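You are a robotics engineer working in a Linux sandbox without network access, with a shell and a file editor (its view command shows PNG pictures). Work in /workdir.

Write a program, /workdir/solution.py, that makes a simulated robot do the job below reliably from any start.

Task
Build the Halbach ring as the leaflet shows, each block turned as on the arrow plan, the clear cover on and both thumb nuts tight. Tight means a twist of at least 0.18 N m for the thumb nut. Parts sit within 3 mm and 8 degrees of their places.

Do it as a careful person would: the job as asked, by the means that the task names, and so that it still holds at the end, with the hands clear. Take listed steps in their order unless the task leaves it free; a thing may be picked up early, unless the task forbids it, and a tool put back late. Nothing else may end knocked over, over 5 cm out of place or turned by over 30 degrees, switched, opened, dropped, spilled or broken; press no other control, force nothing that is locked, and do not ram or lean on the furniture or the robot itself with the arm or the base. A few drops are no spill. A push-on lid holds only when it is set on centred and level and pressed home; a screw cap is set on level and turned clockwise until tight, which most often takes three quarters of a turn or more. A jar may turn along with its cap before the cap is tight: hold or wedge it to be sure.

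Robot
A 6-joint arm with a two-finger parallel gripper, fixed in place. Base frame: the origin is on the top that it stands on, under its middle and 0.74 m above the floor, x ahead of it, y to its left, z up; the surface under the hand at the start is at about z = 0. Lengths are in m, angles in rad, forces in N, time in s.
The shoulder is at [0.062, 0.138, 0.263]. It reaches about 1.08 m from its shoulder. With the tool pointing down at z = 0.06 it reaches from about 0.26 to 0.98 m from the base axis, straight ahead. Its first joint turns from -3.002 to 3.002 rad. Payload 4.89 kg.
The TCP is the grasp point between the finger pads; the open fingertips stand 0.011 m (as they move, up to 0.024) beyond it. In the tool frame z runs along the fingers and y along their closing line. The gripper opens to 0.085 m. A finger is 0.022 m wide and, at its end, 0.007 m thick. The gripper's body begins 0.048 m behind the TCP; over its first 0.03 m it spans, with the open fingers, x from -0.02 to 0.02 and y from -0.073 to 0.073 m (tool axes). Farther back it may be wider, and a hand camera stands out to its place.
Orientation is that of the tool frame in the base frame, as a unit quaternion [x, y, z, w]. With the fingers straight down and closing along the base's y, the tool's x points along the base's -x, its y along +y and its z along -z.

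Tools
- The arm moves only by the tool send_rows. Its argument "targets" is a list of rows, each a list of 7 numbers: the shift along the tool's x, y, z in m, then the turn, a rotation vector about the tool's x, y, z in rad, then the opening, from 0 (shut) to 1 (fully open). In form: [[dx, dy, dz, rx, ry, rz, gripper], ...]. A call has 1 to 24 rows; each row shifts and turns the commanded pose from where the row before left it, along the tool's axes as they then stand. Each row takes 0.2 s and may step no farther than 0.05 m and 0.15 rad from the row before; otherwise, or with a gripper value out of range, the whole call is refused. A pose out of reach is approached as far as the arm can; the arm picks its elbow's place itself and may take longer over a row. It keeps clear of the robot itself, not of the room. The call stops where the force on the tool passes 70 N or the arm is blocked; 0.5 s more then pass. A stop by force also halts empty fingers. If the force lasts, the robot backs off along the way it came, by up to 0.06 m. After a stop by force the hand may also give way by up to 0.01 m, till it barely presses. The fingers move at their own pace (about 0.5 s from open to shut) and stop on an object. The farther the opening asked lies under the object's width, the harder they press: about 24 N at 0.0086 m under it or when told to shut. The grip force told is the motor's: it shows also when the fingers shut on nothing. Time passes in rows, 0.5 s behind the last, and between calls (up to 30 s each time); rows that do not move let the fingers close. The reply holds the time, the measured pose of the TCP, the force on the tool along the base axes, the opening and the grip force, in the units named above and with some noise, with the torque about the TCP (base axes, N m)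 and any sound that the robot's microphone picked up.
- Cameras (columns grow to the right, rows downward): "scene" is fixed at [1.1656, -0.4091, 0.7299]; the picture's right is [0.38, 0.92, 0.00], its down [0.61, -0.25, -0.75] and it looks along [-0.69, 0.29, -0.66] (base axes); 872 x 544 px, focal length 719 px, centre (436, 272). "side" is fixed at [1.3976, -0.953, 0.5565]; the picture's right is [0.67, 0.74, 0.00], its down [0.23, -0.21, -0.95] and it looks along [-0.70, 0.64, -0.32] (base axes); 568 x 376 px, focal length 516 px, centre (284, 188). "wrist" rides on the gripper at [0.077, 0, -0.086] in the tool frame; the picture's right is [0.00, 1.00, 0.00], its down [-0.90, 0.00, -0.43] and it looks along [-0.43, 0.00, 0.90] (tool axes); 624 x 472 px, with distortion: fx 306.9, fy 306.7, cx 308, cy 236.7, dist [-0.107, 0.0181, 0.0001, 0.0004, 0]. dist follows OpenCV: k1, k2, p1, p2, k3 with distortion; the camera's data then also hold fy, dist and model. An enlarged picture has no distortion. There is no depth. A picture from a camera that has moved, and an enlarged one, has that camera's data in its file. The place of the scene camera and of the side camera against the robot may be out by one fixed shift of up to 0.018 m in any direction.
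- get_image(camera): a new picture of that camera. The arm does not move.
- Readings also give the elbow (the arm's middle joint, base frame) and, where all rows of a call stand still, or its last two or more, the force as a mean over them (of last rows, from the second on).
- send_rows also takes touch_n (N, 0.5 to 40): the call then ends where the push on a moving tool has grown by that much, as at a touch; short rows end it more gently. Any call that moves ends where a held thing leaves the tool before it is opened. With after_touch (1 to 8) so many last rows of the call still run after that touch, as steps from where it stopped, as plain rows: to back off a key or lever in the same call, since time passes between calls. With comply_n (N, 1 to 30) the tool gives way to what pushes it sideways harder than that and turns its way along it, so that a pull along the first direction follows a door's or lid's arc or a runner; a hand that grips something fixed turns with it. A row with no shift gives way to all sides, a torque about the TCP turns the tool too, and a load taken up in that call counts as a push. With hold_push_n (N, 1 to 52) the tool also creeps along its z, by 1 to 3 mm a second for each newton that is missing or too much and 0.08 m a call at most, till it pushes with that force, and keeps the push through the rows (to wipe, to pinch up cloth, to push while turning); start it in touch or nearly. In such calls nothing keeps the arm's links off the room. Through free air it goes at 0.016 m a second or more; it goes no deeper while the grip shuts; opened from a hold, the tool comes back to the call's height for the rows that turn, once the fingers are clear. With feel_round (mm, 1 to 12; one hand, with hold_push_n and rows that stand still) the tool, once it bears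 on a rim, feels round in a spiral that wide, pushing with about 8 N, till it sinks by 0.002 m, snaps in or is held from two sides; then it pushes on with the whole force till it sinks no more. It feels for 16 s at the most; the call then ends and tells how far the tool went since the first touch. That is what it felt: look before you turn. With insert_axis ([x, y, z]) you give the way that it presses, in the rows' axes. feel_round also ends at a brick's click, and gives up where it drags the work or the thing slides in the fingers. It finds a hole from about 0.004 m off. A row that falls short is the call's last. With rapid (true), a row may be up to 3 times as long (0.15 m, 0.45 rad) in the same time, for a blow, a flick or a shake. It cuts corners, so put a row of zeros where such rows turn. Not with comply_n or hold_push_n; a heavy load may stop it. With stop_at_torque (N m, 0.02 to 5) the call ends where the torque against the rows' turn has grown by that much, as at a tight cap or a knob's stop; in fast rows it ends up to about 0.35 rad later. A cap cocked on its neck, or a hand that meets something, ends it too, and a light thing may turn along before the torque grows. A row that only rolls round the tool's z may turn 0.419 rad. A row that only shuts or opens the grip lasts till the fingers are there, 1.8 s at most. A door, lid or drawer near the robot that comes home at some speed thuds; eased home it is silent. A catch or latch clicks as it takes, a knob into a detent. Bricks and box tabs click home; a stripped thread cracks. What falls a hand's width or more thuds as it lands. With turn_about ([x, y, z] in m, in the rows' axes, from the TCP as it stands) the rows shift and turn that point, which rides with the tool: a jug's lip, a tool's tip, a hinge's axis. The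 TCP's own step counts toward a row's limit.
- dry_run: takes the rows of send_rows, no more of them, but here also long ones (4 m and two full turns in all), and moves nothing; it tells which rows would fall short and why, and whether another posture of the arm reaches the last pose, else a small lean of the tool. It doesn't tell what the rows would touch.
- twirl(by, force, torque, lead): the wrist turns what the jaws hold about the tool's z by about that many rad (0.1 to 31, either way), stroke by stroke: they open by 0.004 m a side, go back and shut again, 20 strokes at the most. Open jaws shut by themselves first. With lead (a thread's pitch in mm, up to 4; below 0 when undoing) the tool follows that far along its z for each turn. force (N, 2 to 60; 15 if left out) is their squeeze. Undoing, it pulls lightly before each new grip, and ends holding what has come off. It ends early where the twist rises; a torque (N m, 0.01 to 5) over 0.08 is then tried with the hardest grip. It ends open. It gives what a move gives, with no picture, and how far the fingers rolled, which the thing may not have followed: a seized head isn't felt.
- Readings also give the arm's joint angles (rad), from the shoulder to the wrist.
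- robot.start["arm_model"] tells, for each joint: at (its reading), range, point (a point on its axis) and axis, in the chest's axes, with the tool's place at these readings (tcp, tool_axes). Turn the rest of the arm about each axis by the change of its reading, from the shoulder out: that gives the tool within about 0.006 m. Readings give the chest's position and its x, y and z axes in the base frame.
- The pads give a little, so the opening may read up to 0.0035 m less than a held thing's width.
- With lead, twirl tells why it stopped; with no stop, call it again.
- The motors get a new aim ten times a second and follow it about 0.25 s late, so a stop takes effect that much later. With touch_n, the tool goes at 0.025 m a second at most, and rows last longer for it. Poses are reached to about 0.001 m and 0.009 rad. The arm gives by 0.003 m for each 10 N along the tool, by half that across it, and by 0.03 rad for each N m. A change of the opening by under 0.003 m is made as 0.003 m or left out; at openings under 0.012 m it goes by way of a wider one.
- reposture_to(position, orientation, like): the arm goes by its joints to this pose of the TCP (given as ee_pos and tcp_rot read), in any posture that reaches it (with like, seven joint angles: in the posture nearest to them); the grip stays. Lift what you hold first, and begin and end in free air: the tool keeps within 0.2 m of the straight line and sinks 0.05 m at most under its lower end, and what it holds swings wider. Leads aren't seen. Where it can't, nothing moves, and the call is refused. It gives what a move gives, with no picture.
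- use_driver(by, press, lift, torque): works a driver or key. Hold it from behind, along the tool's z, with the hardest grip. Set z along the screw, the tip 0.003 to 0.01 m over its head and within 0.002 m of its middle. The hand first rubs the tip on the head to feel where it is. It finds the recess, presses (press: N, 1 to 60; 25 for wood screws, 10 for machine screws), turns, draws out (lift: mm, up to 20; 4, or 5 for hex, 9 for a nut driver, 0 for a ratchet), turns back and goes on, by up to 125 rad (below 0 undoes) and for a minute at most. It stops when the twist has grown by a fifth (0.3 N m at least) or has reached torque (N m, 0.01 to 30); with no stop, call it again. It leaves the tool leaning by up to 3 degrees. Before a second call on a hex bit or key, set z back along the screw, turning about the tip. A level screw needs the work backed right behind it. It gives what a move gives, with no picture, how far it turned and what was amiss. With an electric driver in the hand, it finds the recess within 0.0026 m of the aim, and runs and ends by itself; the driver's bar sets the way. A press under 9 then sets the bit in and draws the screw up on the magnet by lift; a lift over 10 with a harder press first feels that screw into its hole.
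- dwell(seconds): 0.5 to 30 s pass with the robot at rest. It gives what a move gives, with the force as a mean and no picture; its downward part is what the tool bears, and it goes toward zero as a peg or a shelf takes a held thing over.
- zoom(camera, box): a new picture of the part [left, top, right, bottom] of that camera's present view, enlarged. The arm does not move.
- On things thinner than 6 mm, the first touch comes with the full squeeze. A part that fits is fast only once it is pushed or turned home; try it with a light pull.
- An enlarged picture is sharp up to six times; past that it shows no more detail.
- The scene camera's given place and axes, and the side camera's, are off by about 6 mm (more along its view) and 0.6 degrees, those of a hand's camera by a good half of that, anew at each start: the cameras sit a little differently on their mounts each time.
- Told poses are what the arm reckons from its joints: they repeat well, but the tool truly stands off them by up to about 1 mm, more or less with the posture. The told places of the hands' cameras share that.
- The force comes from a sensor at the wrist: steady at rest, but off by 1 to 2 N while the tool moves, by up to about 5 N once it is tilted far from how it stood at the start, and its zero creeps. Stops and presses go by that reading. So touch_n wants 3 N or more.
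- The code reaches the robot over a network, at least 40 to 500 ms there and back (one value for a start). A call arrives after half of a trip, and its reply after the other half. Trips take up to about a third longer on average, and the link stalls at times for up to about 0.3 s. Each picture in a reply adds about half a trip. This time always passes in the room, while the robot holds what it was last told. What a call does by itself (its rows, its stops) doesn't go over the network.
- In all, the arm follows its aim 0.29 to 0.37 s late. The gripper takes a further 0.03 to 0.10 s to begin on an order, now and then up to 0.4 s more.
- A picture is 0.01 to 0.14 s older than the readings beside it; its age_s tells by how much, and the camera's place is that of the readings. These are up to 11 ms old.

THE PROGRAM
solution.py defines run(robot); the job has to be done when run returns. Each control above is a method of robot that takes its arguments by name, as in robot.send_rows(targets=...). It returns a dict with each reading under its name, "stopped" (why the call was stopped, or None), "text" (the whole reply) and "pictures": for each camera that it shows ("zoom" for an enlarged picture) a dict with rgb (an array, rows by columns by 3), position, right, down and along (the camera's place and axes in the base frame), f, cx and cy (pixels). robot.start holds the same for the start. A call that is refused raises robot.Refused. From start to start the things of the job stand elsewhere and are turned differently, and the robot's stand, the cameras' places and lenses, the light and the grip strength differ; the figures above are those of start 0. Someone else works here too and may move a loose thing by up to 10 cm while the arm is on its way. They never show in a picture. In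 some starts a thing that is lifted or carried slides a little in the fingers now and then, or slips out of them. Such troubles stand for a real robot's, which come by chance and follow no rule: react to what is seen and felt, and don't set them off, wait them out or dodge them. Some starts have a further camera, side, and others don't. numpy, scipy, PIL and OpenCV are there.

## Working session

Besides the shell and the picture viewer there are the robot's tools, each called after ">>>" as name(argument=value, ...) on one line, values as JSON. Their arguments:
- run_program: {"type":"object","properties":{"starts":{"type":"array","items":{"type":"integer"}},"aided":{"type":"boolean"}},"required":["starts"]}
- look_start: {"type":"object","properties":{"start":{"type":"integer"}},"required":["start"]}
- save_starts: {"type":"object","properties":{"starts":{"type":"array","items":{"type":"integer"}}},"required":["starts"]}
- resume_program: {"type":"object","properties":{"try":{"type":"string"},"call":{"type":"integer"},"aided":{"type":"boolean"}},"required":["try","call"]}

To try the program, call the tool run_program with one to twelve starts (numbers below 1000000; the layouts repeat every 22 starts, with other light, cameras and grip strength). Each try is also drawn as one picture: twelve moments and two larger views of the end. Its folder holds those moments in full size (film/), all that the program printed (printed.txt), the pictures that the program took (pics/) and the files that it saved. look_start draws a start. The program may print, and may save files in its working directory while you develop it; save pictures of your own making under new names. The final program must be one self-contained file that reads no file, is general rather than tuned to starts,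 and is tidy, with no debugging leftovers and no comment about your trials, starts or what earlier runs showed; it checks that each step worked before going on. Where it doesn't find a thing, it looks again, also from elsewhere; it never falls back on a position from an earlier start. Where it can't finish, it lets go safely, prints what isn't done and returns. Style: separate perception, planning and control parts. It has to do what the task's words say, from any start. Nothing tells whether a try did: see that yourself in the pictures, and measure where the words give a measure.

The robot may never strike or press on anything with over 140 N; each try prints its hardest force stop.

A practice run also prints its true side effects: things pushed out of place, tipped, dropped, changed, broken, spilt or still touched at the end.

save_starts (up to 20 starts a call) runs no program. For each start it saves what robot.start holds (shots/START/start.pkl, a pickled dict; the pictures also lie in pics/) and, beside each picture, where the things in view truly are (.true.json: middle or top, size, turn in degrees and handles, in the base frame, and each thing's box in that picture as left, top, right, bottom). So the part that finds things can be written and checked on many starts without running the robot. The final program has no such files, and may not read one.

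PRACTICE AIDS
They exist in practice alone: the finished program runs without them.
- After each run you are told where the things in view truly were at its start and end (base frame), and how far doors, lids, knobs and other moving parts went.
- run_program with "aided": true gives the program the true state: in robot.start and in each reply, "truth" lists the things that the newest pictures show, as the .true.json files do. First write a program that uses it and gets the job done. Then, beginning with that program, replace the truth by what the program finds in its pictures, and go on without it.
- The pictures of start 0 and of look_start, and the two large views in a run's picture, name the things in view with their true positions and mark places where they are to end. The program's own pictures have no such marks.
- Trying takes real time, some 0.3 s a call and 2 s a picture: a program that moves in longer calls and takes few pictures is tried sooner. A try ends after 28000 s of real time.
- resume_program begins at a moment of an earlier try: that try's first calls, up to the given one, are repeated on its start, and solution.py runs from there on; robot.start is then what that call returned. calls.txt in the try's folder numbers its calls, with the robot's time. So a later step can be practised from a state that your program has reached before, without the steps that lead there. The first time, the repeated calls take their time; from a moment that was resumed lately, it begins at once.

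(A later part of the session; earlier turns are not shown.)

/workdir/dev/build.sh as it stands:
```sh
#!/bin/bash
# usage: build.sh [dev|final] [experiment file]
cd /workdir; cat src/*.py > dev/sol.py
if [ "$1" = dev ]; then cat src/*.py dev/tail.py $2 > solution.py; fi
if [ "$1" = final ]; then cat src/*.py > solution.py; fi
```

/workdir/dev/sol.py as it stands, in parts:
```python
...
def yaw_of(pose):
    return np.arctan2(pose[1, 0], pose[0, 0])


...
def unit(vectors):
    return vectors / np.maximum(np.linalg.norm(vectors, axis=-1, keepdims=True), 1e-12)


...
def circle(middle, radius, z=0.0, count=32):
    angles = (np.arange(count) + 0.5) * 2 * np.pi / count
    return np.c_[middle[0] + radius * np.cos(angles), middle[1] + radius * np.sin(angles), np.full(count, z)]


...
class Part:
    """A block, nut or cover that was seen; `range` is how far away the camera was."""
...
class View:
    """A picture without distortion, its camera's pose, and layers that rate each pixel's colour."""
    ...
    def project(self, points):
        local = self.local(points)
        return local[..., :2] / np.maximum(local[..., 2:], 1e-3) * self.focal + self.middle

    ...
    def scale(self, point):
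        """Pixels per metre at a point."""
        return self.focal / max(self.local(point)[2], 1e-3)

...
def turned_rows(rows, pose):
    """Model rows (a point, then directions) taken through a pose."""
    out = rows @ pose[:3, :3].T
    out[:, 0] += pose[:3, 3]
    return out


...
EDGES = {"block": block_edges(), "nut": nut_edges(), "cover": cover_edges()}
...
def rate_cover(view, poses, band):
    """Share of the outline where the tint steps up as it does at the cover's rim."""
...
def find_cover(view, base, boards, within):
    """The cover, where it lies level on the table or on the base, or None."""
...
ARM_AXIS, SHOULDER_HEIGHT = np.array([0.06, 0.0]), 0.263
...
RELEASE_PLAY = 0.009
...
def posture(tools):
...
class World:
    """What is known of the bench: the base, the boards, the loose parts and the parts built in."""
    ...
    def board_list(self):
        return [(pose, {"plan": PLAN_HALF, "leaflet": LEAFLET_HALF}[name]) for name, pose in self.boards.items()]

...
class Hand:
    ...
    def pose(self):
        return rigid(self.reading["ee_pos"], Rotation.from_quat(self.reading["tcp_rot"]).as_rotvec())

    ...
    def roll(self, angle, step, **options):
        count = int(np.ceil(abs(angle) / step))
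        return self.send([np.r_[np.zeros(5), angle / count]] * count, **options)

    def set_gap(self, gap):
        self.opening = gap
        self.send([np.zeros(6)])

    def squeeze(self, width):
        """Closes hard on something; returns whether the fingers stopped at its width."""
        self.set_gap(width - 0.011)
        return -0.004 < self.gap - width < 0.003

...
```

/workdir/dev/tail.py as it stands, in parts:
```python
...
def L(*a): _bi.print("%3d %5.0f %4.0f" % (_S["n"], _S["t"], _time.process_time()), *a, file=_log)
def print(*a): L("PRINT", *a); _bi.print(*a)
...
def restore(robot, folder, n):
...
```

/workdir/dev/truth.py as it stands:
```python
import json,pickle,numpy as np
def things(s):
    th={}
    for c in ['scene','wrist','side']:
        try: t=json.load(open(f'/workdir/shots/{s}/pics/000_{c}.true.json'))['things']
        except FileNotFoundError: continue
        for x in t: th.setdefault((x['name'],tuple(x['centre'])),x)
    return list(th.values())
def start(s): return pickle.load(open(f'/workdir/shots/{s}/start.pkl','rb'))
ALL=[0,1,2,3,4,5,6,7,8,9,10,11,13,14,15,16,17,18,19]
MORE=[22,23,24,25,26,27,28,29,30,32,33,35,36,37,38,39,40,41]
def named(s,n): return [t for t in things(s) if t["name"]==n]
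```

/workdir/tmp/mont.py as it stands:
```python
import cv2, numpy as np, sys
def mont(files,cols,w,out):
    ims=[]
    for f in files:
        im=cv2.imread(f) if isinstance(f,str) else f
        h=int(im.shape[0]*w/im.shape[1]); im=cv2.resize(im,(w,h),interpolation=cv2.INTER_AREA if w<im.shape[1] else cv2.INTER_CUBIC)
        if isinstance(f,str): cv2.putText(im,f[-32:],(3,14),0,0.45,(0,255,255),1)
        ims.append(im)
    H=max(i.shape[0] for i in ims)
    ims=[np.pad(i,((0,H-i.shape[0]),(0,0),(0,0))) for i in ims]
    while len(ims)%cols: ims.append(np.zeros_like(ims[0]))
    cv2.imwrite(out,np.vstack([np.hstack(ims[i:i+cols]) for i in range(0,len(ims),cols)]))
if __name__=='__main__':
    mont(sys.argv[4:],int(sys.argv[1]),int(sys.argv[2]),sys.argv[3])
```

```bash
cd /workdir; cut -c1-520 runs/014_start13/log.txt
```

```text
261     0    1 stroke 0 [509.0 -194.9 82.1 y-57.8 t180.0] 5.600000000000005
262   345    1        send_rows 1  [ 509.  -195.4   83.2] q7 2.88 F [-0.5, 0.0, 0.0] Tz 0.01 gap 0.0348 0.0  
263   349    1        send_rows 14  [ 510.1 -195.4   82.9] q7 -2.82 F [-0.3, -0.3, -0.4] Tz 0.01 gap 0.0348 0.0  
264   350    1        send_rows 1  [ 509.1 -195.2   81.7] q7 -2.82 F [-0.6, 0.0, -0.9] Tz 0.01 gap 0.0348 0.1  
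265   351    1        send_rows 1  [ 508.7 -195.4   82.1] q7 -2.82 F [-2.8, -1.4, -0.2] Tz 0.01 gap 0.026 22.6  
266   355    1        send_rows 14 {'stop_at_torque': 0.1} [ 508.9 -195.    81.2] q7 2.78 F [-0.5, -1.4, -0.3] Tz 0.04 gap 0.026 22.7  
266   355    1 stroke 1 [509.0 -194.9 81.2 y-57.8 t180.0] 5.600000000000005
267   356    1        send_rows 1  [ 508.9 -195.    82.2] q7 2.78 F [-0.1, 0.4, -0.3] Tz 0.0 gap 0.0352 0.0  
268   359    1        send_rows 14  [ 508.9 -194.9   81.9] q7 -2.81 F [-0.2, -0.6, 0.0] Tz 0.0 gap 0.0352 0.2  
269   360    1        send_rows 1  [ 509.  -194.9   81.9] q7 -2.81 F [-0.1, -0.4, -0.2] Tz 0.0 gap 0.0352 0.1  
270   362    1        send_rows 1  [ 508.6 -195.2   82. ] q7 -2.82 F [-2.3, -1.1, 0.0] Tz -0.02 gap 0.0255 22.4  
271   366    1        send_rows 14 {'stop_at_torque': 0.1} [ 509.  -195.2   80.9] q7 2.78 F [-5.1, -0.9, 0.8] Tz 0.0 gap 0.0255 22.7  
271   366    1 stroke 2 [509.0 -194.9 80.4 y-57.8 t180.0] 5.600000000000005
272   368    1        send_rows 1  [ 509.  -195.2   80.9] q7 2.78 F [-0.4, 0.4, 0.4] Tz -0.01 gap 0.0348 0.0  
273   371    1        send_rows 14  [ 509.8 -194.9   81.1] q7 -2.82 F [-0.4, 0.1, -0.4] Tz 0.01 gap 0.0348 0.1  
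274   372    1        send_rows 1  [ 509.8 -194.8   81. ] q7 -2.82 F [-0.2, 0.3, -0.6] Tz 0.0 gap 0.0348 0.1  
275   373    1        send_rows 1  [ 508.6 -194.9   79.9] q7 -2.82 F [-0.4, -0.2, -0.1] Tz 0.0 gap 0.0348 0.2  
276   374    1        send_rows 1  [ 508.4 -194.9   79.9] q7 -2.82 F [-0.9, 0.2, 0.1] Tz 0.01 gap 0.0255 22.7  
277   378    1        send_rows 14 {'stop_at_torque': 0.1} [ 508.6 -194.8   79.1] q7 2.78 F [-0.2, -0.9, -0.2] Tz 0.04 gap 0.0255 22.3  
277   378    1 stroke 3 [509.0 -194.9 79.5 y-57.8 t180.0] 5.600000000000005
278   379    1        send_rows 1  [ 508.5 -194.9   80. ] q7 2.78 F [-0.1, -0.8, -0.8] Tz 0.0 gap 0.0348 0.0  
279   383    1        send_rows 14  [ 508.6 -194.8   79.8] q7 -2.82 F [0.4, 0.1, -0.7] Tz 0.0 gap 0.0348 0.1  
280   384    1        send_rows 1  [ 508.6 -194.7   79.6] q7 -2.82 F [0.4, -0.1, -0.6] Tz 0.01 gap 0.0348 0.1  
281   385    1        send_rows 1  [ 508.3 -194.8   79.7] q7 -2.82 F [-1.1, -1.3, -0.2] Tz 0.0 gap 0.026 22.4  
282   388    1        send_rows 14 {'stop_at_torque': 0.1} [ 508.4 -194.8   78.9] q7 2.77 F [-3.3, -1.7, 0.0] Tz 0.03 gap 0.026 22.9  
282   388    1 stroke 4 [509.0 -194.9 78.6 y-57.8 t180.0] 5.600000000000005
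283   390    1        send_rows 1  [ 509.4 -194.6   79.9] q7 2.79 F [-0.1, 0.2, -0.4] Tz 0.0 gap 0.0348 0.0  
284   393    1        send_rows 14  [ 509.5 -194.3   79.5] q7 -2.81 F [-0.7, -0.3, -0.8] Tz 0.0 gap 0.0348 0.0  
285   394    1        send_rows 1  [ 509.6 -194.3   78.3] q7 -2.82 F [-0.6, -0.2, 0.3] Tz 0.0 gap 0.0348 0.1  
286   395    1        send_rows 1  [ 508.7 -195.7   78.7] q7 -2.82 F [-0.4, 0.4, -0.1] Tz 0.01 gap 0.0348 0.1  
287   396    1        send_rows 1  [ 508.9 -195.6   78.8] q7 -2.82 F [0.7, 1.4, -0.2] Tz 0.02 gap 0.026 22.8  
288   400    1        send_rows 14 {'stop_at_torque': 0.1} [ 509.2 -195.1   78. ] q7 2.78 F [3.9, 0.2, 0.0] Tz 0.04 gap 0.026 22.5  
288   400    1 stroke 5 [509.0 -194.9 77.7 y-57.8 t180.0] 5.600000000000005
289   402    1        send_rows 1  [ 508.3 -195.2   78.9] q7 2.78 F [-0.6, -0.4, -0.2] Tz 0.01 gap 0.0348 0.0  
290   405    1        send_rows 14  [ 508.5 -195.2   79.6] q7 -2.82 F [-0.2, -0.1, -0.8] Tz 0.02 gap 0.0348 0.1  
291   406    1        send_rows 1  [ 508.4 -195.2   77.4] q7 -2.82 F [-1.1, -0.4, 0.0] Tz 0.01 gap 0.0348 0.0  
292   407    1        send_rows 1  [ 508.4 -195.1   77.5] q7 -2.82 F [-1.0, 0.3, -0.2] Tz 0.0 gap 0.0255 22.5  
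293   411    1        send_rows 14 {'stop_at_torque': 0.1} [ 508.6 -194.9   76.6] q7 2.75 F [-0.6, 0.7, 0.4] Tz -0.08 gap 0.0255 22.5 stopped in row 14: the torque grew by the amount asked; the commanded pose is now the measured one 
293   411    1 t: 411.1
ee_pos: [0.5086, -0.1949, 0.0766]
tcp_rot: [0.989, -0.149, 0.001, -0.002]
ft_force: [-0.6, 0.7, 0.4]
ft_torque: [-0.08, 0.01, -0.08]
finger_gap: 0.0255
grasp_force: 22.5
joint angles: [-0.689, 0.403, 0.0, 2.192, 2.595, 1.567, 2.751]
elbow: [0.193, -0.101, 0.654]
joints allow a turn about the tool's z of: [0.175, -5.76]
chest position: [-0.0001, -0.0001, 0.263]
chest axes: [[1.0, 0.0, 0.0], [0.0, 1.0, 0.0], [0.0, 0.0, 1.0]]
stops so far: 1, the hardest at 75 N
stopped in row 14: the torque grew by the amount asked; the commanded pose is now the measured one
294   412    1        send_rows 1  [ 508.6 -194.9   76.6] q7 2.77 F [-0.1, 0.5, 0.0] Tz 0.06 gap 0.0255 22.3  
295   413    1        send_rows 1  [ 508.6 -194.9   76.6] q7 2.80 F [0.3, 0.4, 0.2] Tz 0.11 gap 0.0255 22.3  
296   414    1        send_rows 1  [ 508.6 -194.9   76.5] q7 2.83 F [-0.3, 0.0, 0.1] Tz 0.13 gap 0.0255 22.8  
297   415    1        send_rows 1  [ 508.6 -194.9   76.5] q7 2.86 F [-0.7, -0.4, -0.2] Tz 0.09 gap 0.0255 22.8  
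298   416    1        send_rows 1  [ 508.6 -194.9   76.5] q7 2.89 F [-1.0, -1.7, 0.7] Tz 0.13 gap 0.0255 22.6  
299   417    1        send_rows 1  [ 508.6 -194.9   76.5] q7 2.92 F [-0.1, -0.9, 0.1] Tz 0.22 gap 0.0255 22.8  
300   420    1        send_rows 10 {'stop_at_torque': 0.05} [ 506.8 -197.    76.3] q7 3.06 F [9.1, 9.3, -0.2] Tz 0.04 gap 0.026 23.2  
300   420    1 t: 419.9
ee_pos: [0.5068, -0.197, 0.0763]
tcp_rot: [0.951, -0.309, 0.006, -0.014]
ft_force: [9.1, 9.3, -0.2]
ft_torque: [0.08, -0.14, 0.04]
finger_gap: 0.026
grasp_force: 23.2
joint angles: [-0.709, 0.401, 0.0, 2.201, 2.604, 1.541, 3.061]
elbow: [0.19, -0.1031, 0.6541]
joints allow a turn about the tool's z of: [0.0, -6.109]
chest position: [-0.0001, -0.0001, 0.263]
chest axes: [[1.0, 0.0, 0.0], [0.0, 1.0, 0.0], [0.0, 0.0, 1.0]]
stops so far: 1, the hardest at 75 N
301   422    1        send_rows 5  [ 501.9 -203.    75.8] q7 3.06 F [9.0, 7.8, -0.4] Tz 0.05 gap 0.0265 23.2  
302   423    1        dwell 0 {'seconds': 1} [ 501.9 -203.    75.8] q7 3.06 F [8.2, 8.1, -0.5] Tz -0.04 gap 0.0265 23.0  
302   423    1 t: 423.2
ee_pos: [0.5019, -0.203, 0.0758]
tcp_rot: [0.947, -0.32, 0.009, -0.02]
ft_force: [8.2, 8.1, -0.5]
mean force: [8.4, 7.8, -0.42]
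ft_torque: [0.14, -0.12, -0.04]
finger_gap: 0.0265
grasp_force: 23.0
joint angles: [-0.733, 0.396, 0.0, 2.21, 2.606, 1.527, 3.061]
elbow: [0.187, -0.1051, 0.6551]
chest position: [-0.0001, -0.0001, 0.263]
chest axes: [[1.0, 0.0, -0.0001], [0.0, 1.0, 0.0], [0.0001, 0.0, 1.0]]
stops so far: 1, the hardest at 75 N
303   425    1        send_rows 1  [ 502.  -203.    75.8] q7 3.06 F [0.3, -0.2, 0.1] Tz 0.01 gap 0.0348 0.0  
304   426    1        dwell 0 {'seconds': 1} [ 502.  -203.    75.8] q7 3.06 F [0.3, -0.3, 0.2] Tz 0.0 gap 0.0348 0.1  
304   426    1 t: 426.3
ee_pos: [0.502, -0.203, 0.0758]
tcp_rot: [0.947, -0.32, 0.009, -0.02]
ft_force: [0.3, -0.3, 0.2]
mean force: [0.26, -0.37, 0.13]
ft_torque: [0.03, 0.06, 0.0]
finger_gap: 0.0348
grasp_force: 0.1
joint angles: [-0.733, 0.398, 0.0, 2.21, 2.606, 1.527, 3.063]
elbow: [0.187, -0.1051, 0.6551]
chest position: [-0.0001, -0.0001, 0.263]
chest axes: [[1.0, 0.0, 0.0], [0.0, 1.0, 0.0], [0.0, 0.0, 1.0]]
stops so far: 1, the hardest at 75 N
305   427    1        send_rows 1  [ 501.9 -202.9   75.8] q7 3.06 F [0.1, -0.3, 0.5] Tz 0.03 gap 0.0265 22.8  
306   432    1        send_rows 15 {'stop_at_torque': 0.19} [ 492.  -212.6   76. ] q7 3.06 F [9.3, 9.4, 1.3] Tz -0.04 gap 0.0267 22.9  
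306   432    1 t: 432.0
ee_pos: [0.492, -0.2126, 0.076]
tcp_rot: [0.937, -0.347, 0.015, -0.042]
ft_force: [9.3, 9.4, 1.3]
ft_torque: [-0.14, 0.1, -0.04]
finger_gap: 0.0267
grasp_force: 22.9
joint angles: [-0.785, 0.386, 0.0, 2.227, 2.606, 1.482, 3.063]
elbow: [0.178, -0.1081, 0.6572]
joints allow a turn about the tool's z of: [0.0, -6.109]
chest position: [-0.0001, -0.0001, 0.263]
chest axes: [[1.0, 0.0, 0.0], [0.0, 1.0, 0.0], [0.0, 0.0, 1.0]]
stops so far: 1, the hardest at 75 N
307   434    1        send_rows 1  [ 492.1 -212.5   76. ] q7 3.06 F [-0.6, -0.3, -0.2] Tz 0.0 gap 0.0352 0.2  
308   435    1        send_rows 5  [ 492.1 -212.5   76. ] q7 3.06 F [-0.4, -0.5, -0.3] Tz 0.0 gap 0.0352 0.1  
309   435    1        zoom
310   437    1        send_rows 9  [ 201.9 -222.7   77.9] q7 2.25 F [-0.1, -0.4, 0.3] Tz 0.0 gap 0.0352 0.1  
310   437    1 t: 437.2
ee_pos: [0.2019, -0.2227, 0.0779]
tcp_rot: [0.937, -0.346, 0.016, -0.041]
ft_force: [-0.1, -0.4, 0.3]
ft_torque: [0.06, 0.02, 0.0]
finger_gap: 0.0352
grasp_force: 0.1
joint angles: [-1.599, -0.037, 0.0, 2.782, 2.677, 1.513, 2.25]
elbow: [0.067, 0.015, 0.6879]
out of reach, approached as far as the arm can: row 7 (row 7: the arm would meet the robot's body; short by 0.023 m and 0.0 rad)
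joints allow a turn about the tool's z of: [0.698, -2.094]
chest position: [-0.0001, -0.0001, 0.263]
chest axes: [[1.0, 0.0, 0.0], [0.0, 1.0, 0.0], [0.0, 0.0, 1.0]]
stops so far: 1, the hardest at 75 N
310   437    1 [120.4 -164.5 215.6 y-48.6 t176.4] [201.9 -222.7 77.9 y-40.5 t175.0]
311   438    1        send_rows 1  [ 201.9 -222.8   77.9] q7 2.25 F [0.1, -0.3, 0.2] Tz 0.0 gap 0.0352 0.1  
311   438    1 t: 438.1
ee_pos: [0.2019, -0.2228, 0.0779]
tcp_rot: [0.937, -0.347, 0.014, -0.041]
ft_force: [0.1, -0.3, 0.2]
mean force: [0.01, -0.46, 0.21]
ft_torque: [0.04, 0.04, 0.0]
finger_gap: 0.0352
grasp_force: 0.1
joint angles: [-1.595, -0.035, 0.0, 2.782, 2.677, 1.517, 2.253]
elbow: [0.067, 0.015, 0.6879]
joints allow a turn about the tool's z of: [0.698, -2.094]
chest position: [-0.0001, -0.0001, 0.263]
chest axes: [[1.0, 0.0, 0.0], [0.0, 1.0, 0.0], [0.0, 0.0, 1.0]]
stops so far: 1, the hardest at 75 N
```

```bash
cd /workdir; sed -n '260,266p;290,297p' runs/014_start13/calls.txt; cat > tmp/e1.py <<'EOF'

def experiment(robot):
    job = restore(robot, "014_start13", 288)
    hand, world = job.hand, job.world
    hand.aim = hand.pose
    width = 0.026
    def nut():
        r = robot.get_image(camera="scene")
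        t = r["truth"]; t = t["things"] if isinstance(t, dict) else t
        L("   NUT", [(x["centre"], x.get("yaw")) for x in t if x["name"] in ("thumb nut", "ring base") and x["centre"][2] > .02])
        return t
    L(nut())
    def regrip(to):
        hand.set_gap(width + RELEASE_PLAY)
        hand.roll(to - posture(hand.aim).roll, 0.41)
        hand.squeeze(width)
    regrip(-2.8)
    hand.roll(4.6, 0.41); nut()
    regrip(-2.5)
    for tq in (0.06, 0.1, 0.14, 0.18, 0.2, 0.22, 0.25, 0.3):
        hand.roll(0.96, 0.04, stop_at_torque=tq); nut()
        regrip(-2.5)
    hand.roll(0.96, 0.04); nut()
    for i in range(6): hand.roll(0.1, 0.1)
    nut()
    regrip(-2.0)
    for tq in (0.1, 0.14, 0.18, 0.22, 0.26):
        hand.roll(-0.4, 0.04, stop_at_torque=tq); nut()
        regrip(-2.0)
EOF
dev/build.sh dev tmp/e1.py
```

```text
260 340.5 s send_rows
261 342.8 s send_rows
262 344.1 s send_rows
263 345.2 s send_rows
264 348.9 s send_rows
265 349.8 s send_rows
266 351.0 s send_rows
290 401.7 s send_rows
291 405.2 s send_rows
292 406.1 s send_rows
293 407.3 s send_rows
294 411.1 s send_rows
295 412.0 s send_rows
296 413.0 s send_rows
297 413.9 s send_rows
```

>>> resume_program(try="014_start13", call=289, aided=true)

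```text
start 13: the program ran to its end; ended at 518 s after 86 calls; force stops 0; side effects: ring nut0 is still touched; picture: runs/015_start13/film.png
truly, at the start (base frame, m): ring base middle [0.433, -0.252, 0.029], turned 31.0 degrees; arrow block middle [0.544, -0.117, 0.016], turned 14.0 degrees; arrow block middle [0.241, -0.044, 0.016], turned 81.0 degrees; arrow block middle [0.516, -0.068, 0.016], turned -90.0 degrees; arrow block middle [0.497, 0.056, 0.016], turned -75.0 degrees; arrow block middle [0.335, 0.035, 0.016], turned 118.0 degrees; arrow block middle [0.36, 0.083, 0.016], turned -67.0 degrees; arrow block middle [0.574, -0.038, 0.016], turned -75.0 degrees; arrow block middle [0.248, -0.107, 0.016], turned 95.0 degrees; clear cover middle [0.758, -0.408, 0.014], turned -57.0 degrees; thumb nut middle [0.508, -0.414, 0.008], turned -105.0 degrees; thumb nut middle [0.68, -0.135, 0.008], turned 125.0 degrees
truly, at the end (base frame, m): ring base middle [0.432, -0.251, 0.029], turned 31.0 degrees; arrow block middle [0.414, -0.297, 0.03], turned -59.0 degrees; arrow block middle [0.398, -0.194, 0.03], turned 31.0 degrees; arrow block middle [0.372, -0.229, 0.03], turned 121.0 degrees; arrow block middle [0.475, -0.214, 0.03], turned -149.0 degrees; arrow block middle [0.481, -0.255, 0.03], turned 122.0 degrees; arrow block middle [0.379, -0.271, 0.03], turned -149.0 degrees; arrow block middle [0.44, -0.189, 0.03], turned -59.0 degrees; arrow block middle [0.456, -0.29, 0.03], turned 30.0 degrees; clear cover middle [0.427, -0.243, 0.06], turned -148.0 degrees; thumb nut middle [0.507, -0.194, 0.059], turned -59.0 degrees; thumb nut middle [0.68, -0.135, 0.008], turned 125.0 degrees; arrow plan middle [0.572, 0.177,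 0.133], turned -44.0 degrees; leaflet middle [0.897, -0.115, 0.133], turned -45.0 degrees
```

```bash
cd /workdir; grep -v "get_image\|gap 0.035\|gap 0.034" runs/015_start13/log.txt | cut -c1-200 | sed 's/the commanded pose.*//' ; head -c 1500 runs/015_start13/log.txt | sed -n 3p; python -c "
import sys; sys.path.insert(0,'dev')
from truth import *
print(named(13,'leaflet'), named(13,'thumb nut'))"
```

```text
289     0    1    NUT [([0.433, -0.252, 0.029], 31.0), ([0.508, -0.195, 0.06], -87.0)]
289     0    1 [{'name': 'ring base', 'centre': [0.433, -0.252, 0.029], 'size': [0.224, 0.196, 0.058], 'yaw': 31.0, 'tilt': 0, 'foot_top_z': [0.0, 0.058]}, {'name': 'arrow block', 'centre': [0.414, -0
292   406    1        send_rows 1  [ 508.4 -195.    78.9] q7 -2.80 F [-1.0, 0.8, 0.6] Tz 0.04 gap 0.026 22.4  
293   410    1        send_rows 12  [ 508.4 -194.6   77.9] q7 1.79 F [0.4, 2.4, -0.1] Tz 0.04 gap 0.0255 22.9  
294   410    1    NUT [([0.433, -0.252, 0.029], 31.0), ([0.508, -0.195, 0.059], 10.0)]
297   415    1        send_rows 1  [ 508.3 -195.5   78.6] q7 -2.50 F [-2.1, -0.9, -0.3] Tz 0.0 gap 0.026 22.0  
298   422    1        send_rows 24 {'stop_at_torque': 0.06} [ 507.7 -195.3   78.4] q7 -1.71 F [-1.5, 0.5, -0.3] Tz -0.04 gap 0.026 22.5 stopped in row 21: the torque grew by the amount asked; the comm
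299   422    1    NUT [([0.433, -0.252, 0.029], 31.0), ([0.508, -0.195, 0.059], -36.0)]
302   426    1        send_rows 1  [ 508.2 -195.3   78.5] q7 -2.51 F [2.1, 0.6, 0.3] Tz 0.01 gap 0.026 22.9  
303   429    1        send_rows 24 {'stop_at_torque': 0.1} [ 508.1 -195.3   78.5] q7 -2.31 F [-0.3, -0.1, 0.0] Tz -0.1 gap 0.026 22.7 stopped in row 6: the torque grew by the amount asked; the command
304   429    1    NUT [([0.433, -0.252, 0.029], 31.0), ([0.508, -0.195, 0.059], -46.0)]
307   432    1        send_rows 1  [ 508.2 -195.2   78.6] q7 -2.51 F [0.1, 0.3, -0.1] Tz 0.04 gap 0.0255 22.3  
308   435    1        send_rows 24 {'stop_at_torque': 0.14} [ 508.2 -195.2   78.5] q7 -2.35 F [-0.9, -0.6, -0.2] Tz -0.15 gap 0.0255 22.3 stopped in row 5: the torque grew by the amount asked; the com
309   435    1    NUT [([0.433, -0.252, 0.029], 31.0), ([0.508, -0.195, 0.059], -53.0)]
312   438    1        send_rows 1  [ 508.2 -195.1   78.6] q7 -2.51 F [-0.1, 0.5, 0.4] Tz 0.0 gap 0.026 22.8  
313   440    1        send_rows 24 {'stop_at_torque': 0.18} [ 508.1 -195.1   78.5] q7 -2.34 F [0.0, -0.5, -0.4] Tz -0.17 gap 0.0255 23.4 stopped in row 6: the torque grew by the amount asked; the comm
314   440    1    NUT [([0.433, -0.251, 0.029], 31.0), ([0.508, -0.195, 0.059], -53.0)]
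317   444    1        send_rows 1  [ 508.1 -195.    78.6] q7 -2.51 F [-0.7, -0.4, 0.0] Tz 0.02 gap 0.026 22.9  
318   446    1        send_rows 24 {'stop_at_torque': 0.2} [ 508.  -195.    78.5] q7 -2.28 F [0.2, -0.1, 0.5] Tz -0.15 gap 0.0255 22.3 stopped in row 7: the torque grew by the amount asked; the comman
319   446    1    NUT [([0.433, -0.251, 0.029], 31.0), ([0.508, -0.194, 0.059], -56.0)]
322   450    1        send_rows 1  [ 508.  -194.9   78.6] q7 -2.50 F [-0.5, 1.1, 0.7] Tz 0.0 gap 0.026 22.5  
323   452    1        send_rows 24 {'stop_at_torque': 0.22} [ 507.9 -194.9   78.5] q7 -2.25 F [-0.7, -0.3, 0.0] Tz -0.14 gap 0.0255 22.4 stopped in row 7: the torque grew by the amount asked; the comm
324   452    1    NUT [([0.433, -0.251, 0.029], 31.0), ([0.508, -0.194, 0.059], -56.0)]
327   456    1        send_rows 1  [ 508.  -194.6   78.6] q7 -2.50 F [0.8, 0.0, -0.6] Tz 0.02 gap 0.026 22.6  
328   459    1        send_rows 24 {'stop_at_torque': 0.25} [ 507.9 -194.6   78.6] q7 -2.24 F [0.2, -0.7, -0.2] Tz -0.14 gap 0.0255 22.9 stopped in row 8: the torque grew by the amount asked; the comm
329   459    1    NUT [([0.432, -0.251, 0.029], 31.0), ([0.508, -0.194, 0.059], -57.0)]
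332   463    1        send_rows 1  [ 507.9 -194.5   78.6] q7 -2.50 F [-0.7, -0.2, 0.8] Tz 0.02 gap 0.026 22.7  
333   471    1        send_rows 24 {'stop_at_torque': 0.3} [ 507.5 -194.6   78.4] q7 -1.54 F [-0.8, -0.2, 0.3] Tz 0.13 gap 0.026 22.1  
334   471    1    NUT [([0.432, -0.251, 0.029], 31.0), ([0.508, -0.194, 0.059], -59.0)]
337   475    1        send_rows 1  [ 507.9 -194.4   78.5] q7 -2.50 F [-0.5, -0.2, 0.3] Tz 0.02 gap 0.026 22.8  
338   480    1        send_rows 24  [ 507.6 -194.4   78.3] q7 -1.54 F [-0.9, 0.1, -0.4] Tz 0.14 gap 0.026 22.8  
339   480    1    NUT [([0.432, -0.251, 0.029], 31.0), ([0.508, -0.194, 0.059], -60.0)]
340   481    1        send_rows 1  [ 507.6 -194.3   78.3] q7 -1.45 F [-0.7, -0.3, 0.2] Tz 0.21 gap 0.0255 22.8  
341   482    1        send_rows 1  [ 507.6 -194.3   78.3] q7 -1.35 F [-0.9, 0.3, 0.2] Tz 0.27 gap 0.0255 23.0  
342   483    1        send_rows 1  [ 507.6 -194.2   78.3] q7 -1.25 F [-0.6, -0.5, -0.2] Tz 0.19 gap 0.026 23.4  
343   484    1        send_rows 1  [ 507.6 -194.2   78.2] q7 -1.15 F [-0.2, -0.6, 0.5] Tz 0.17 gap 0.026 22.8  
344   485    1        send_rows 1  [ 507.6 -194.1   78.2] q7 -1.04 F [0.0, -0.3, 0.3] Tz 0.13 gap 0.0255 22.8  
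345   486    1        send_rows 1  [ 507.5 -194.2   78.2] q7 -0.95 F [-3.1, -0.2, 0.8] Tz 0.21 gap 0.0255 22.7  
346   486    1    NUT [([0.432, -0.251, 0.029], 31.0), ([0.508, -0.194, 0.059], -61.0)]
349   490    1        send_rows 1  [ 507.7 -194.2   78.3] q7 -1.99 F [-1.0, 0.3, 0.4] Tz 0.02 gap 0.026 22.7  
350   491    1        send_rows 10 {'stop_at_torque': 0.1} [ 507.7 -194.2   78.3] q7 -2.00 F [-1.1, -0.3, -0.4] Tz 0.2 gap 0.026 23.4 stopped in row 2: the torque grew by the amount asked; the command
351   491    1    NUT [([0.432, -0.251, 0.029], 31.0), ([0.508, -0.194, 0.059], -61.0)]
354   494    1        send_rows 1  [ 507.7 -194.    78.3] q7 -2.00 F [-0.3, 0.0, -0.2] Tz 0.05 gap 0.026 22.4  
355   495    1        send_rows 10 {'stop_at_torque': 0.14} [ 507.7 -194.1   78.3] q7 -2.01 F [-1.0, -0.7, 0.2] Tz 0.19 gap 0.026 23.3 stopped in row 3: the torque grew by the amount asked; the comman
356   495    1    NUT [([0.432, -0.251, 0.029], 31.0), ([0.508, -0.194, 0.059], -61.0)]
359   499    1        send_rows 1  [ 507.5 -193.9   78.3] q7 -1.99 F [-1.9, 0.9, 0.9] Tz 0.0 gap 0.026 22.3  
360   501    1        send_rows 10 {'stop_at_torque': 0.18} [ 507.6 -194.    78.3] q7 -2.21 F [-1.1, 0.2, -0.2] Tz 0.2 gap 0.0255 22.0 stopped in row 7: the torque grew by the amount asked; the comman
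361   501    1    NUT [([0.432, -0.251, 0.029], 31.0), ([0.507, -0.194, 0.059], -60.0)]
364   504    1        send_rows 1  [ 507.4 -193.9   78.2] q7 -2.00 F [-2.1, 1.2, 2.0] Tz -0.01 gap 0.026 22.1  
365   508    1        send_rows 10 {'stop_at_torque': 0.22} [ 507.5 -194.1   78.2] q7 -2.28 F [-0.4, 0.0, 0.1] Tz 0.14 gap 0.0255 22.4 stopped in row 8: the torque grew by the amount asked; the comman
366   508    1    NUT [([0.432, -0.251, 0.029], 31.0), ([0.507, -0.194, 0.059], -60.0)]
369   511    1        send_rows 1  [ 507.3 -193.9   78.2] q7 -2.00 F [-1.8, 0.4, 1.4] Tz -0.01 gap 0.026 22.9  
370   515    1        send_rows 10 {'stop_at_torque': 0.26} [ 507.6 -194.2   78.1] q7 -2.39 F [0.2, -0.7, 0.1] Tz -0.17 gap 0.026 22.3  
371   515    1    NUT [([0.432, -0.251, 0.029], 31.0), ([0.507, -0.194, 0.059], -59.0)]
374   518    1        send_rows 1  [ 507.3 -194.1   78. ] q7 -2.00 F [-1.6, -0.1, -0.5] Tz 0.0 gap 0.026 23.2  
289     0    1 [{'name': 'ring base', 'centre': [0.433, -0.252, 0.029], 'size': [0.224, 0.196, 0.058], 'yaw': 31.0, 'tilt': 0, 'foot_top_z': [0.0, 0.058]}, {'name': 'arrow block', 'centre': [0.414, -0.298, 0.03], 'size': [0.02, 0.02, 0.032], 'yaw': -60.0, 'tilt': 0, 'foot_top_z': [0.014, 0.046]}, {'name': 'arrow block', 'centre': [0.399, -0.194, 0.03], 'size': [0.02, 0.02, 0.032], 'yaw': 31.0, 'tilt': 0, 'foot_top_z': [0.014, 0.046]}, {'name': 'arrow block', 'centre': [0.373, -0.23, 0.03], 'size': [0.02, 0.02, 0.032], 'yaw': 121.0, 'tilt': 0, 'foot_top_z': [0.014, 0.046]}, {'name': 'arrow block', 'centre': [0.476, -0.215, 0.03], 'size': [0.02, 0.02, 0.032], 'yaw': -149.0, 'tilt': 0, 'foot_top_z': [0.014, 0.046]}, {'name': 'arrow block', 'centre': [0.482, -0.256, 0.03], 'size': [0.02, 0.02, 0.032], 'yaw': 121.0, 'tilt': 0, 'foot_top_z': [0.014, 0.046]},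 {'name': 'arrow block', 'centre': [0.379, -0.272, 0.03], 'size': [0.02, 0.02, 0.032], 'yaw': -149.0, 'tilt': 0, 'foot_top_z': [0.014, 0.046]}, {'name': 'arrow block', 'centre': [0.441, -0.189, 0.03], 'size': [0.02, 0.02, 0.032], 'yaw': -59.0, 'tilt': 0, 'foot_top_z': [0.014, 0.046]}, {'name': 'arrow block', 'centre': [0.457, -0.291, 0.03], 'size': [0.02, 0.02, 0.032], 'yaw': 30.0, 'tilt': 0, 'foot_top_z': [0.014, 0.046]}, {'name': 'clear cover', 'centre': [0.427, -0.243, 0.06], 'size': [0.216, 0.15, 0.028], 'ya[] [{'name': 'thumb nut', 'centre': [0.508, -0.414, 0.008], 'size': [0.026, 0.026, 0.016], 'yaw': -105.0, 'tilt': 0, 'foot_top_z': [0.0, 0.016], 'box': [386, 431, 407, 454]}, {'name': 'thumb nut', 'centre': [0.68, -0.135, 0.008], 'size': [0.026, 0.026, 0.016], 'yaw': 125.0, 'tilt': 0, 'foot_top_z': [0.0, 0.016], 'box': [523, 291, 541, 309]}]
```

```bash
cd /workdir; cat tmp/v4.py | head -30; cat > tmp/h.py <<'EOF'
import sys,pickle,glob,time; sys.path[:0]=['/workdir/dev','/workdir/tmp']
from sol import *
from mont import mont
np.set_printoptions(suppress=True, precision=3, linewidth=200)
def P(T):
    if T is None: return "None"
    return "[%.1f %.1f %.1f y%.1f t%.1f]" % (*T[:3, 3] * 1000, np.degrees(yaw_of(T)), np.degrees(np.arccos(np.clip(T[2, 2], -1, 1))))
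def load(run,n):
    d=pickle.load(open('/workdir/runs/%s/view%03d.pkl'%(run,n),'rb')); v=View(d['picture'],d['camera'],d['gains'],d['tool']); v.d=d; return v
def state(run,n):
    f=open('/workdir/runs/%s/states.pkl'%run,'rb')
    while True:
        k,st=pickle.load(f)
        if k>=n: break
    w=World(); w.__dict__.update(st['world']); w.loose=[Part(**p) for p in st['world']['loose']]
    h=st['hand']; h['held']=h['held'] and Part(**h['held'])
    return w,h
def bgr(v): return np.ascontiguousarray(np.clip(v.rgb,0,255).astype(np.uint8)[...,::-1])
def dots(im,v,pts,c=(0,255,0),k=1):
    for p in v.project(pts):
        if np.all(abs(p)<1e4): cv2.circle(im,(int((p[0]+.5)*k*16-8),int((p[1]+.5)*k*16-8)),16,c,-1,cv2.LINE_AA,4)
    return im
def overlay(v,kind,pose,k=1,c=(0,255,0),im=None):
    if im is None: im=cv2.resize(bgr(v),None,fx=k,fy=k,interpolation=cv2.INTER_CUBIC)
    rows=turned_rows(EDGES[kind],pose); used=(unit(v.eye-rows[:,0])*rows[:,2]).sum(1)>.05
    return dots(im,v,rows[used,0],c,k)
EOF
cat > tmp/a.py <<'EOF'
from h import *
w,h=state('013_start13',21); ims=[]
for n in (5,7,9,11):
    d=load('013_start13',n); v=View(d.picture,d.tool@h['mount'],h['gains'])
    within=lambda p:(np.linalg.norm(p[...,:2]-w.base[:2,3],axis=-1)<.7)&(np.linalg.norm(p[...,:2]-ARM_AXIS,axis=-1)>.11)
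    c=find_cover(v,w.base,w.board_list(),within)
    im=bgr(v)
    if c: print(n,P(c.pose),c.range,rate_cover(v,c.pose,max(.003,2.5/v.scale(c.pose[:3,3])))); im=overlay(v,'cover',c.pose)
    ims.append(im)
mont(ims,2,624,'/workdir/tmp/m1.png')
EOF
cd tmp; python a.py
```

```text
import sys; sys.path[:0]=['dev','tmp']
from t2 import *; from mont import mont
def line(im,v,P,c=(0,0,255)): cv2.polylines(im,[v.project(P).astype(np.int32)],True,c,1,cv2.LINE_AA)
if __name__=='__main__':
  ims=[]
  for s,c in ((4,'scene'),(26,'scene'),(25,'side'),(4,'side')):
    st=start(s); v=View(st['pictures'][c],told_camera(st['pictures'][c])); rp,plan=find_plan(v); rl,leaf=find_leaflet(v); print(s,rl,(inverse(plan)@leaf)[:2,3]*100,np.degrees(yaw_of(inverse(plan)@leaf)))
    im=v.rgb[...,::-1].astype(np.uint8).copy()
    for b,h in((plan,.15),(leaf,.21)): line(im,v,carry(board_face(b),rectangle((0,.1515),(h,.1515))))
    ims.append(im)
  mont(ims,2,600,'tmp/m1.png')
7 [756.9 -413.3 0.0 y123.4 t0.0] 0.569695929112246 0.7525924
9 [756.2 -413.0 0.0 y121.7 t0.0] 0.5491394282800528 0.8385591
11 [-222.9 -304.3 0.0 y143.7 t0.0] 0.8020792004170195 0.6269446
```

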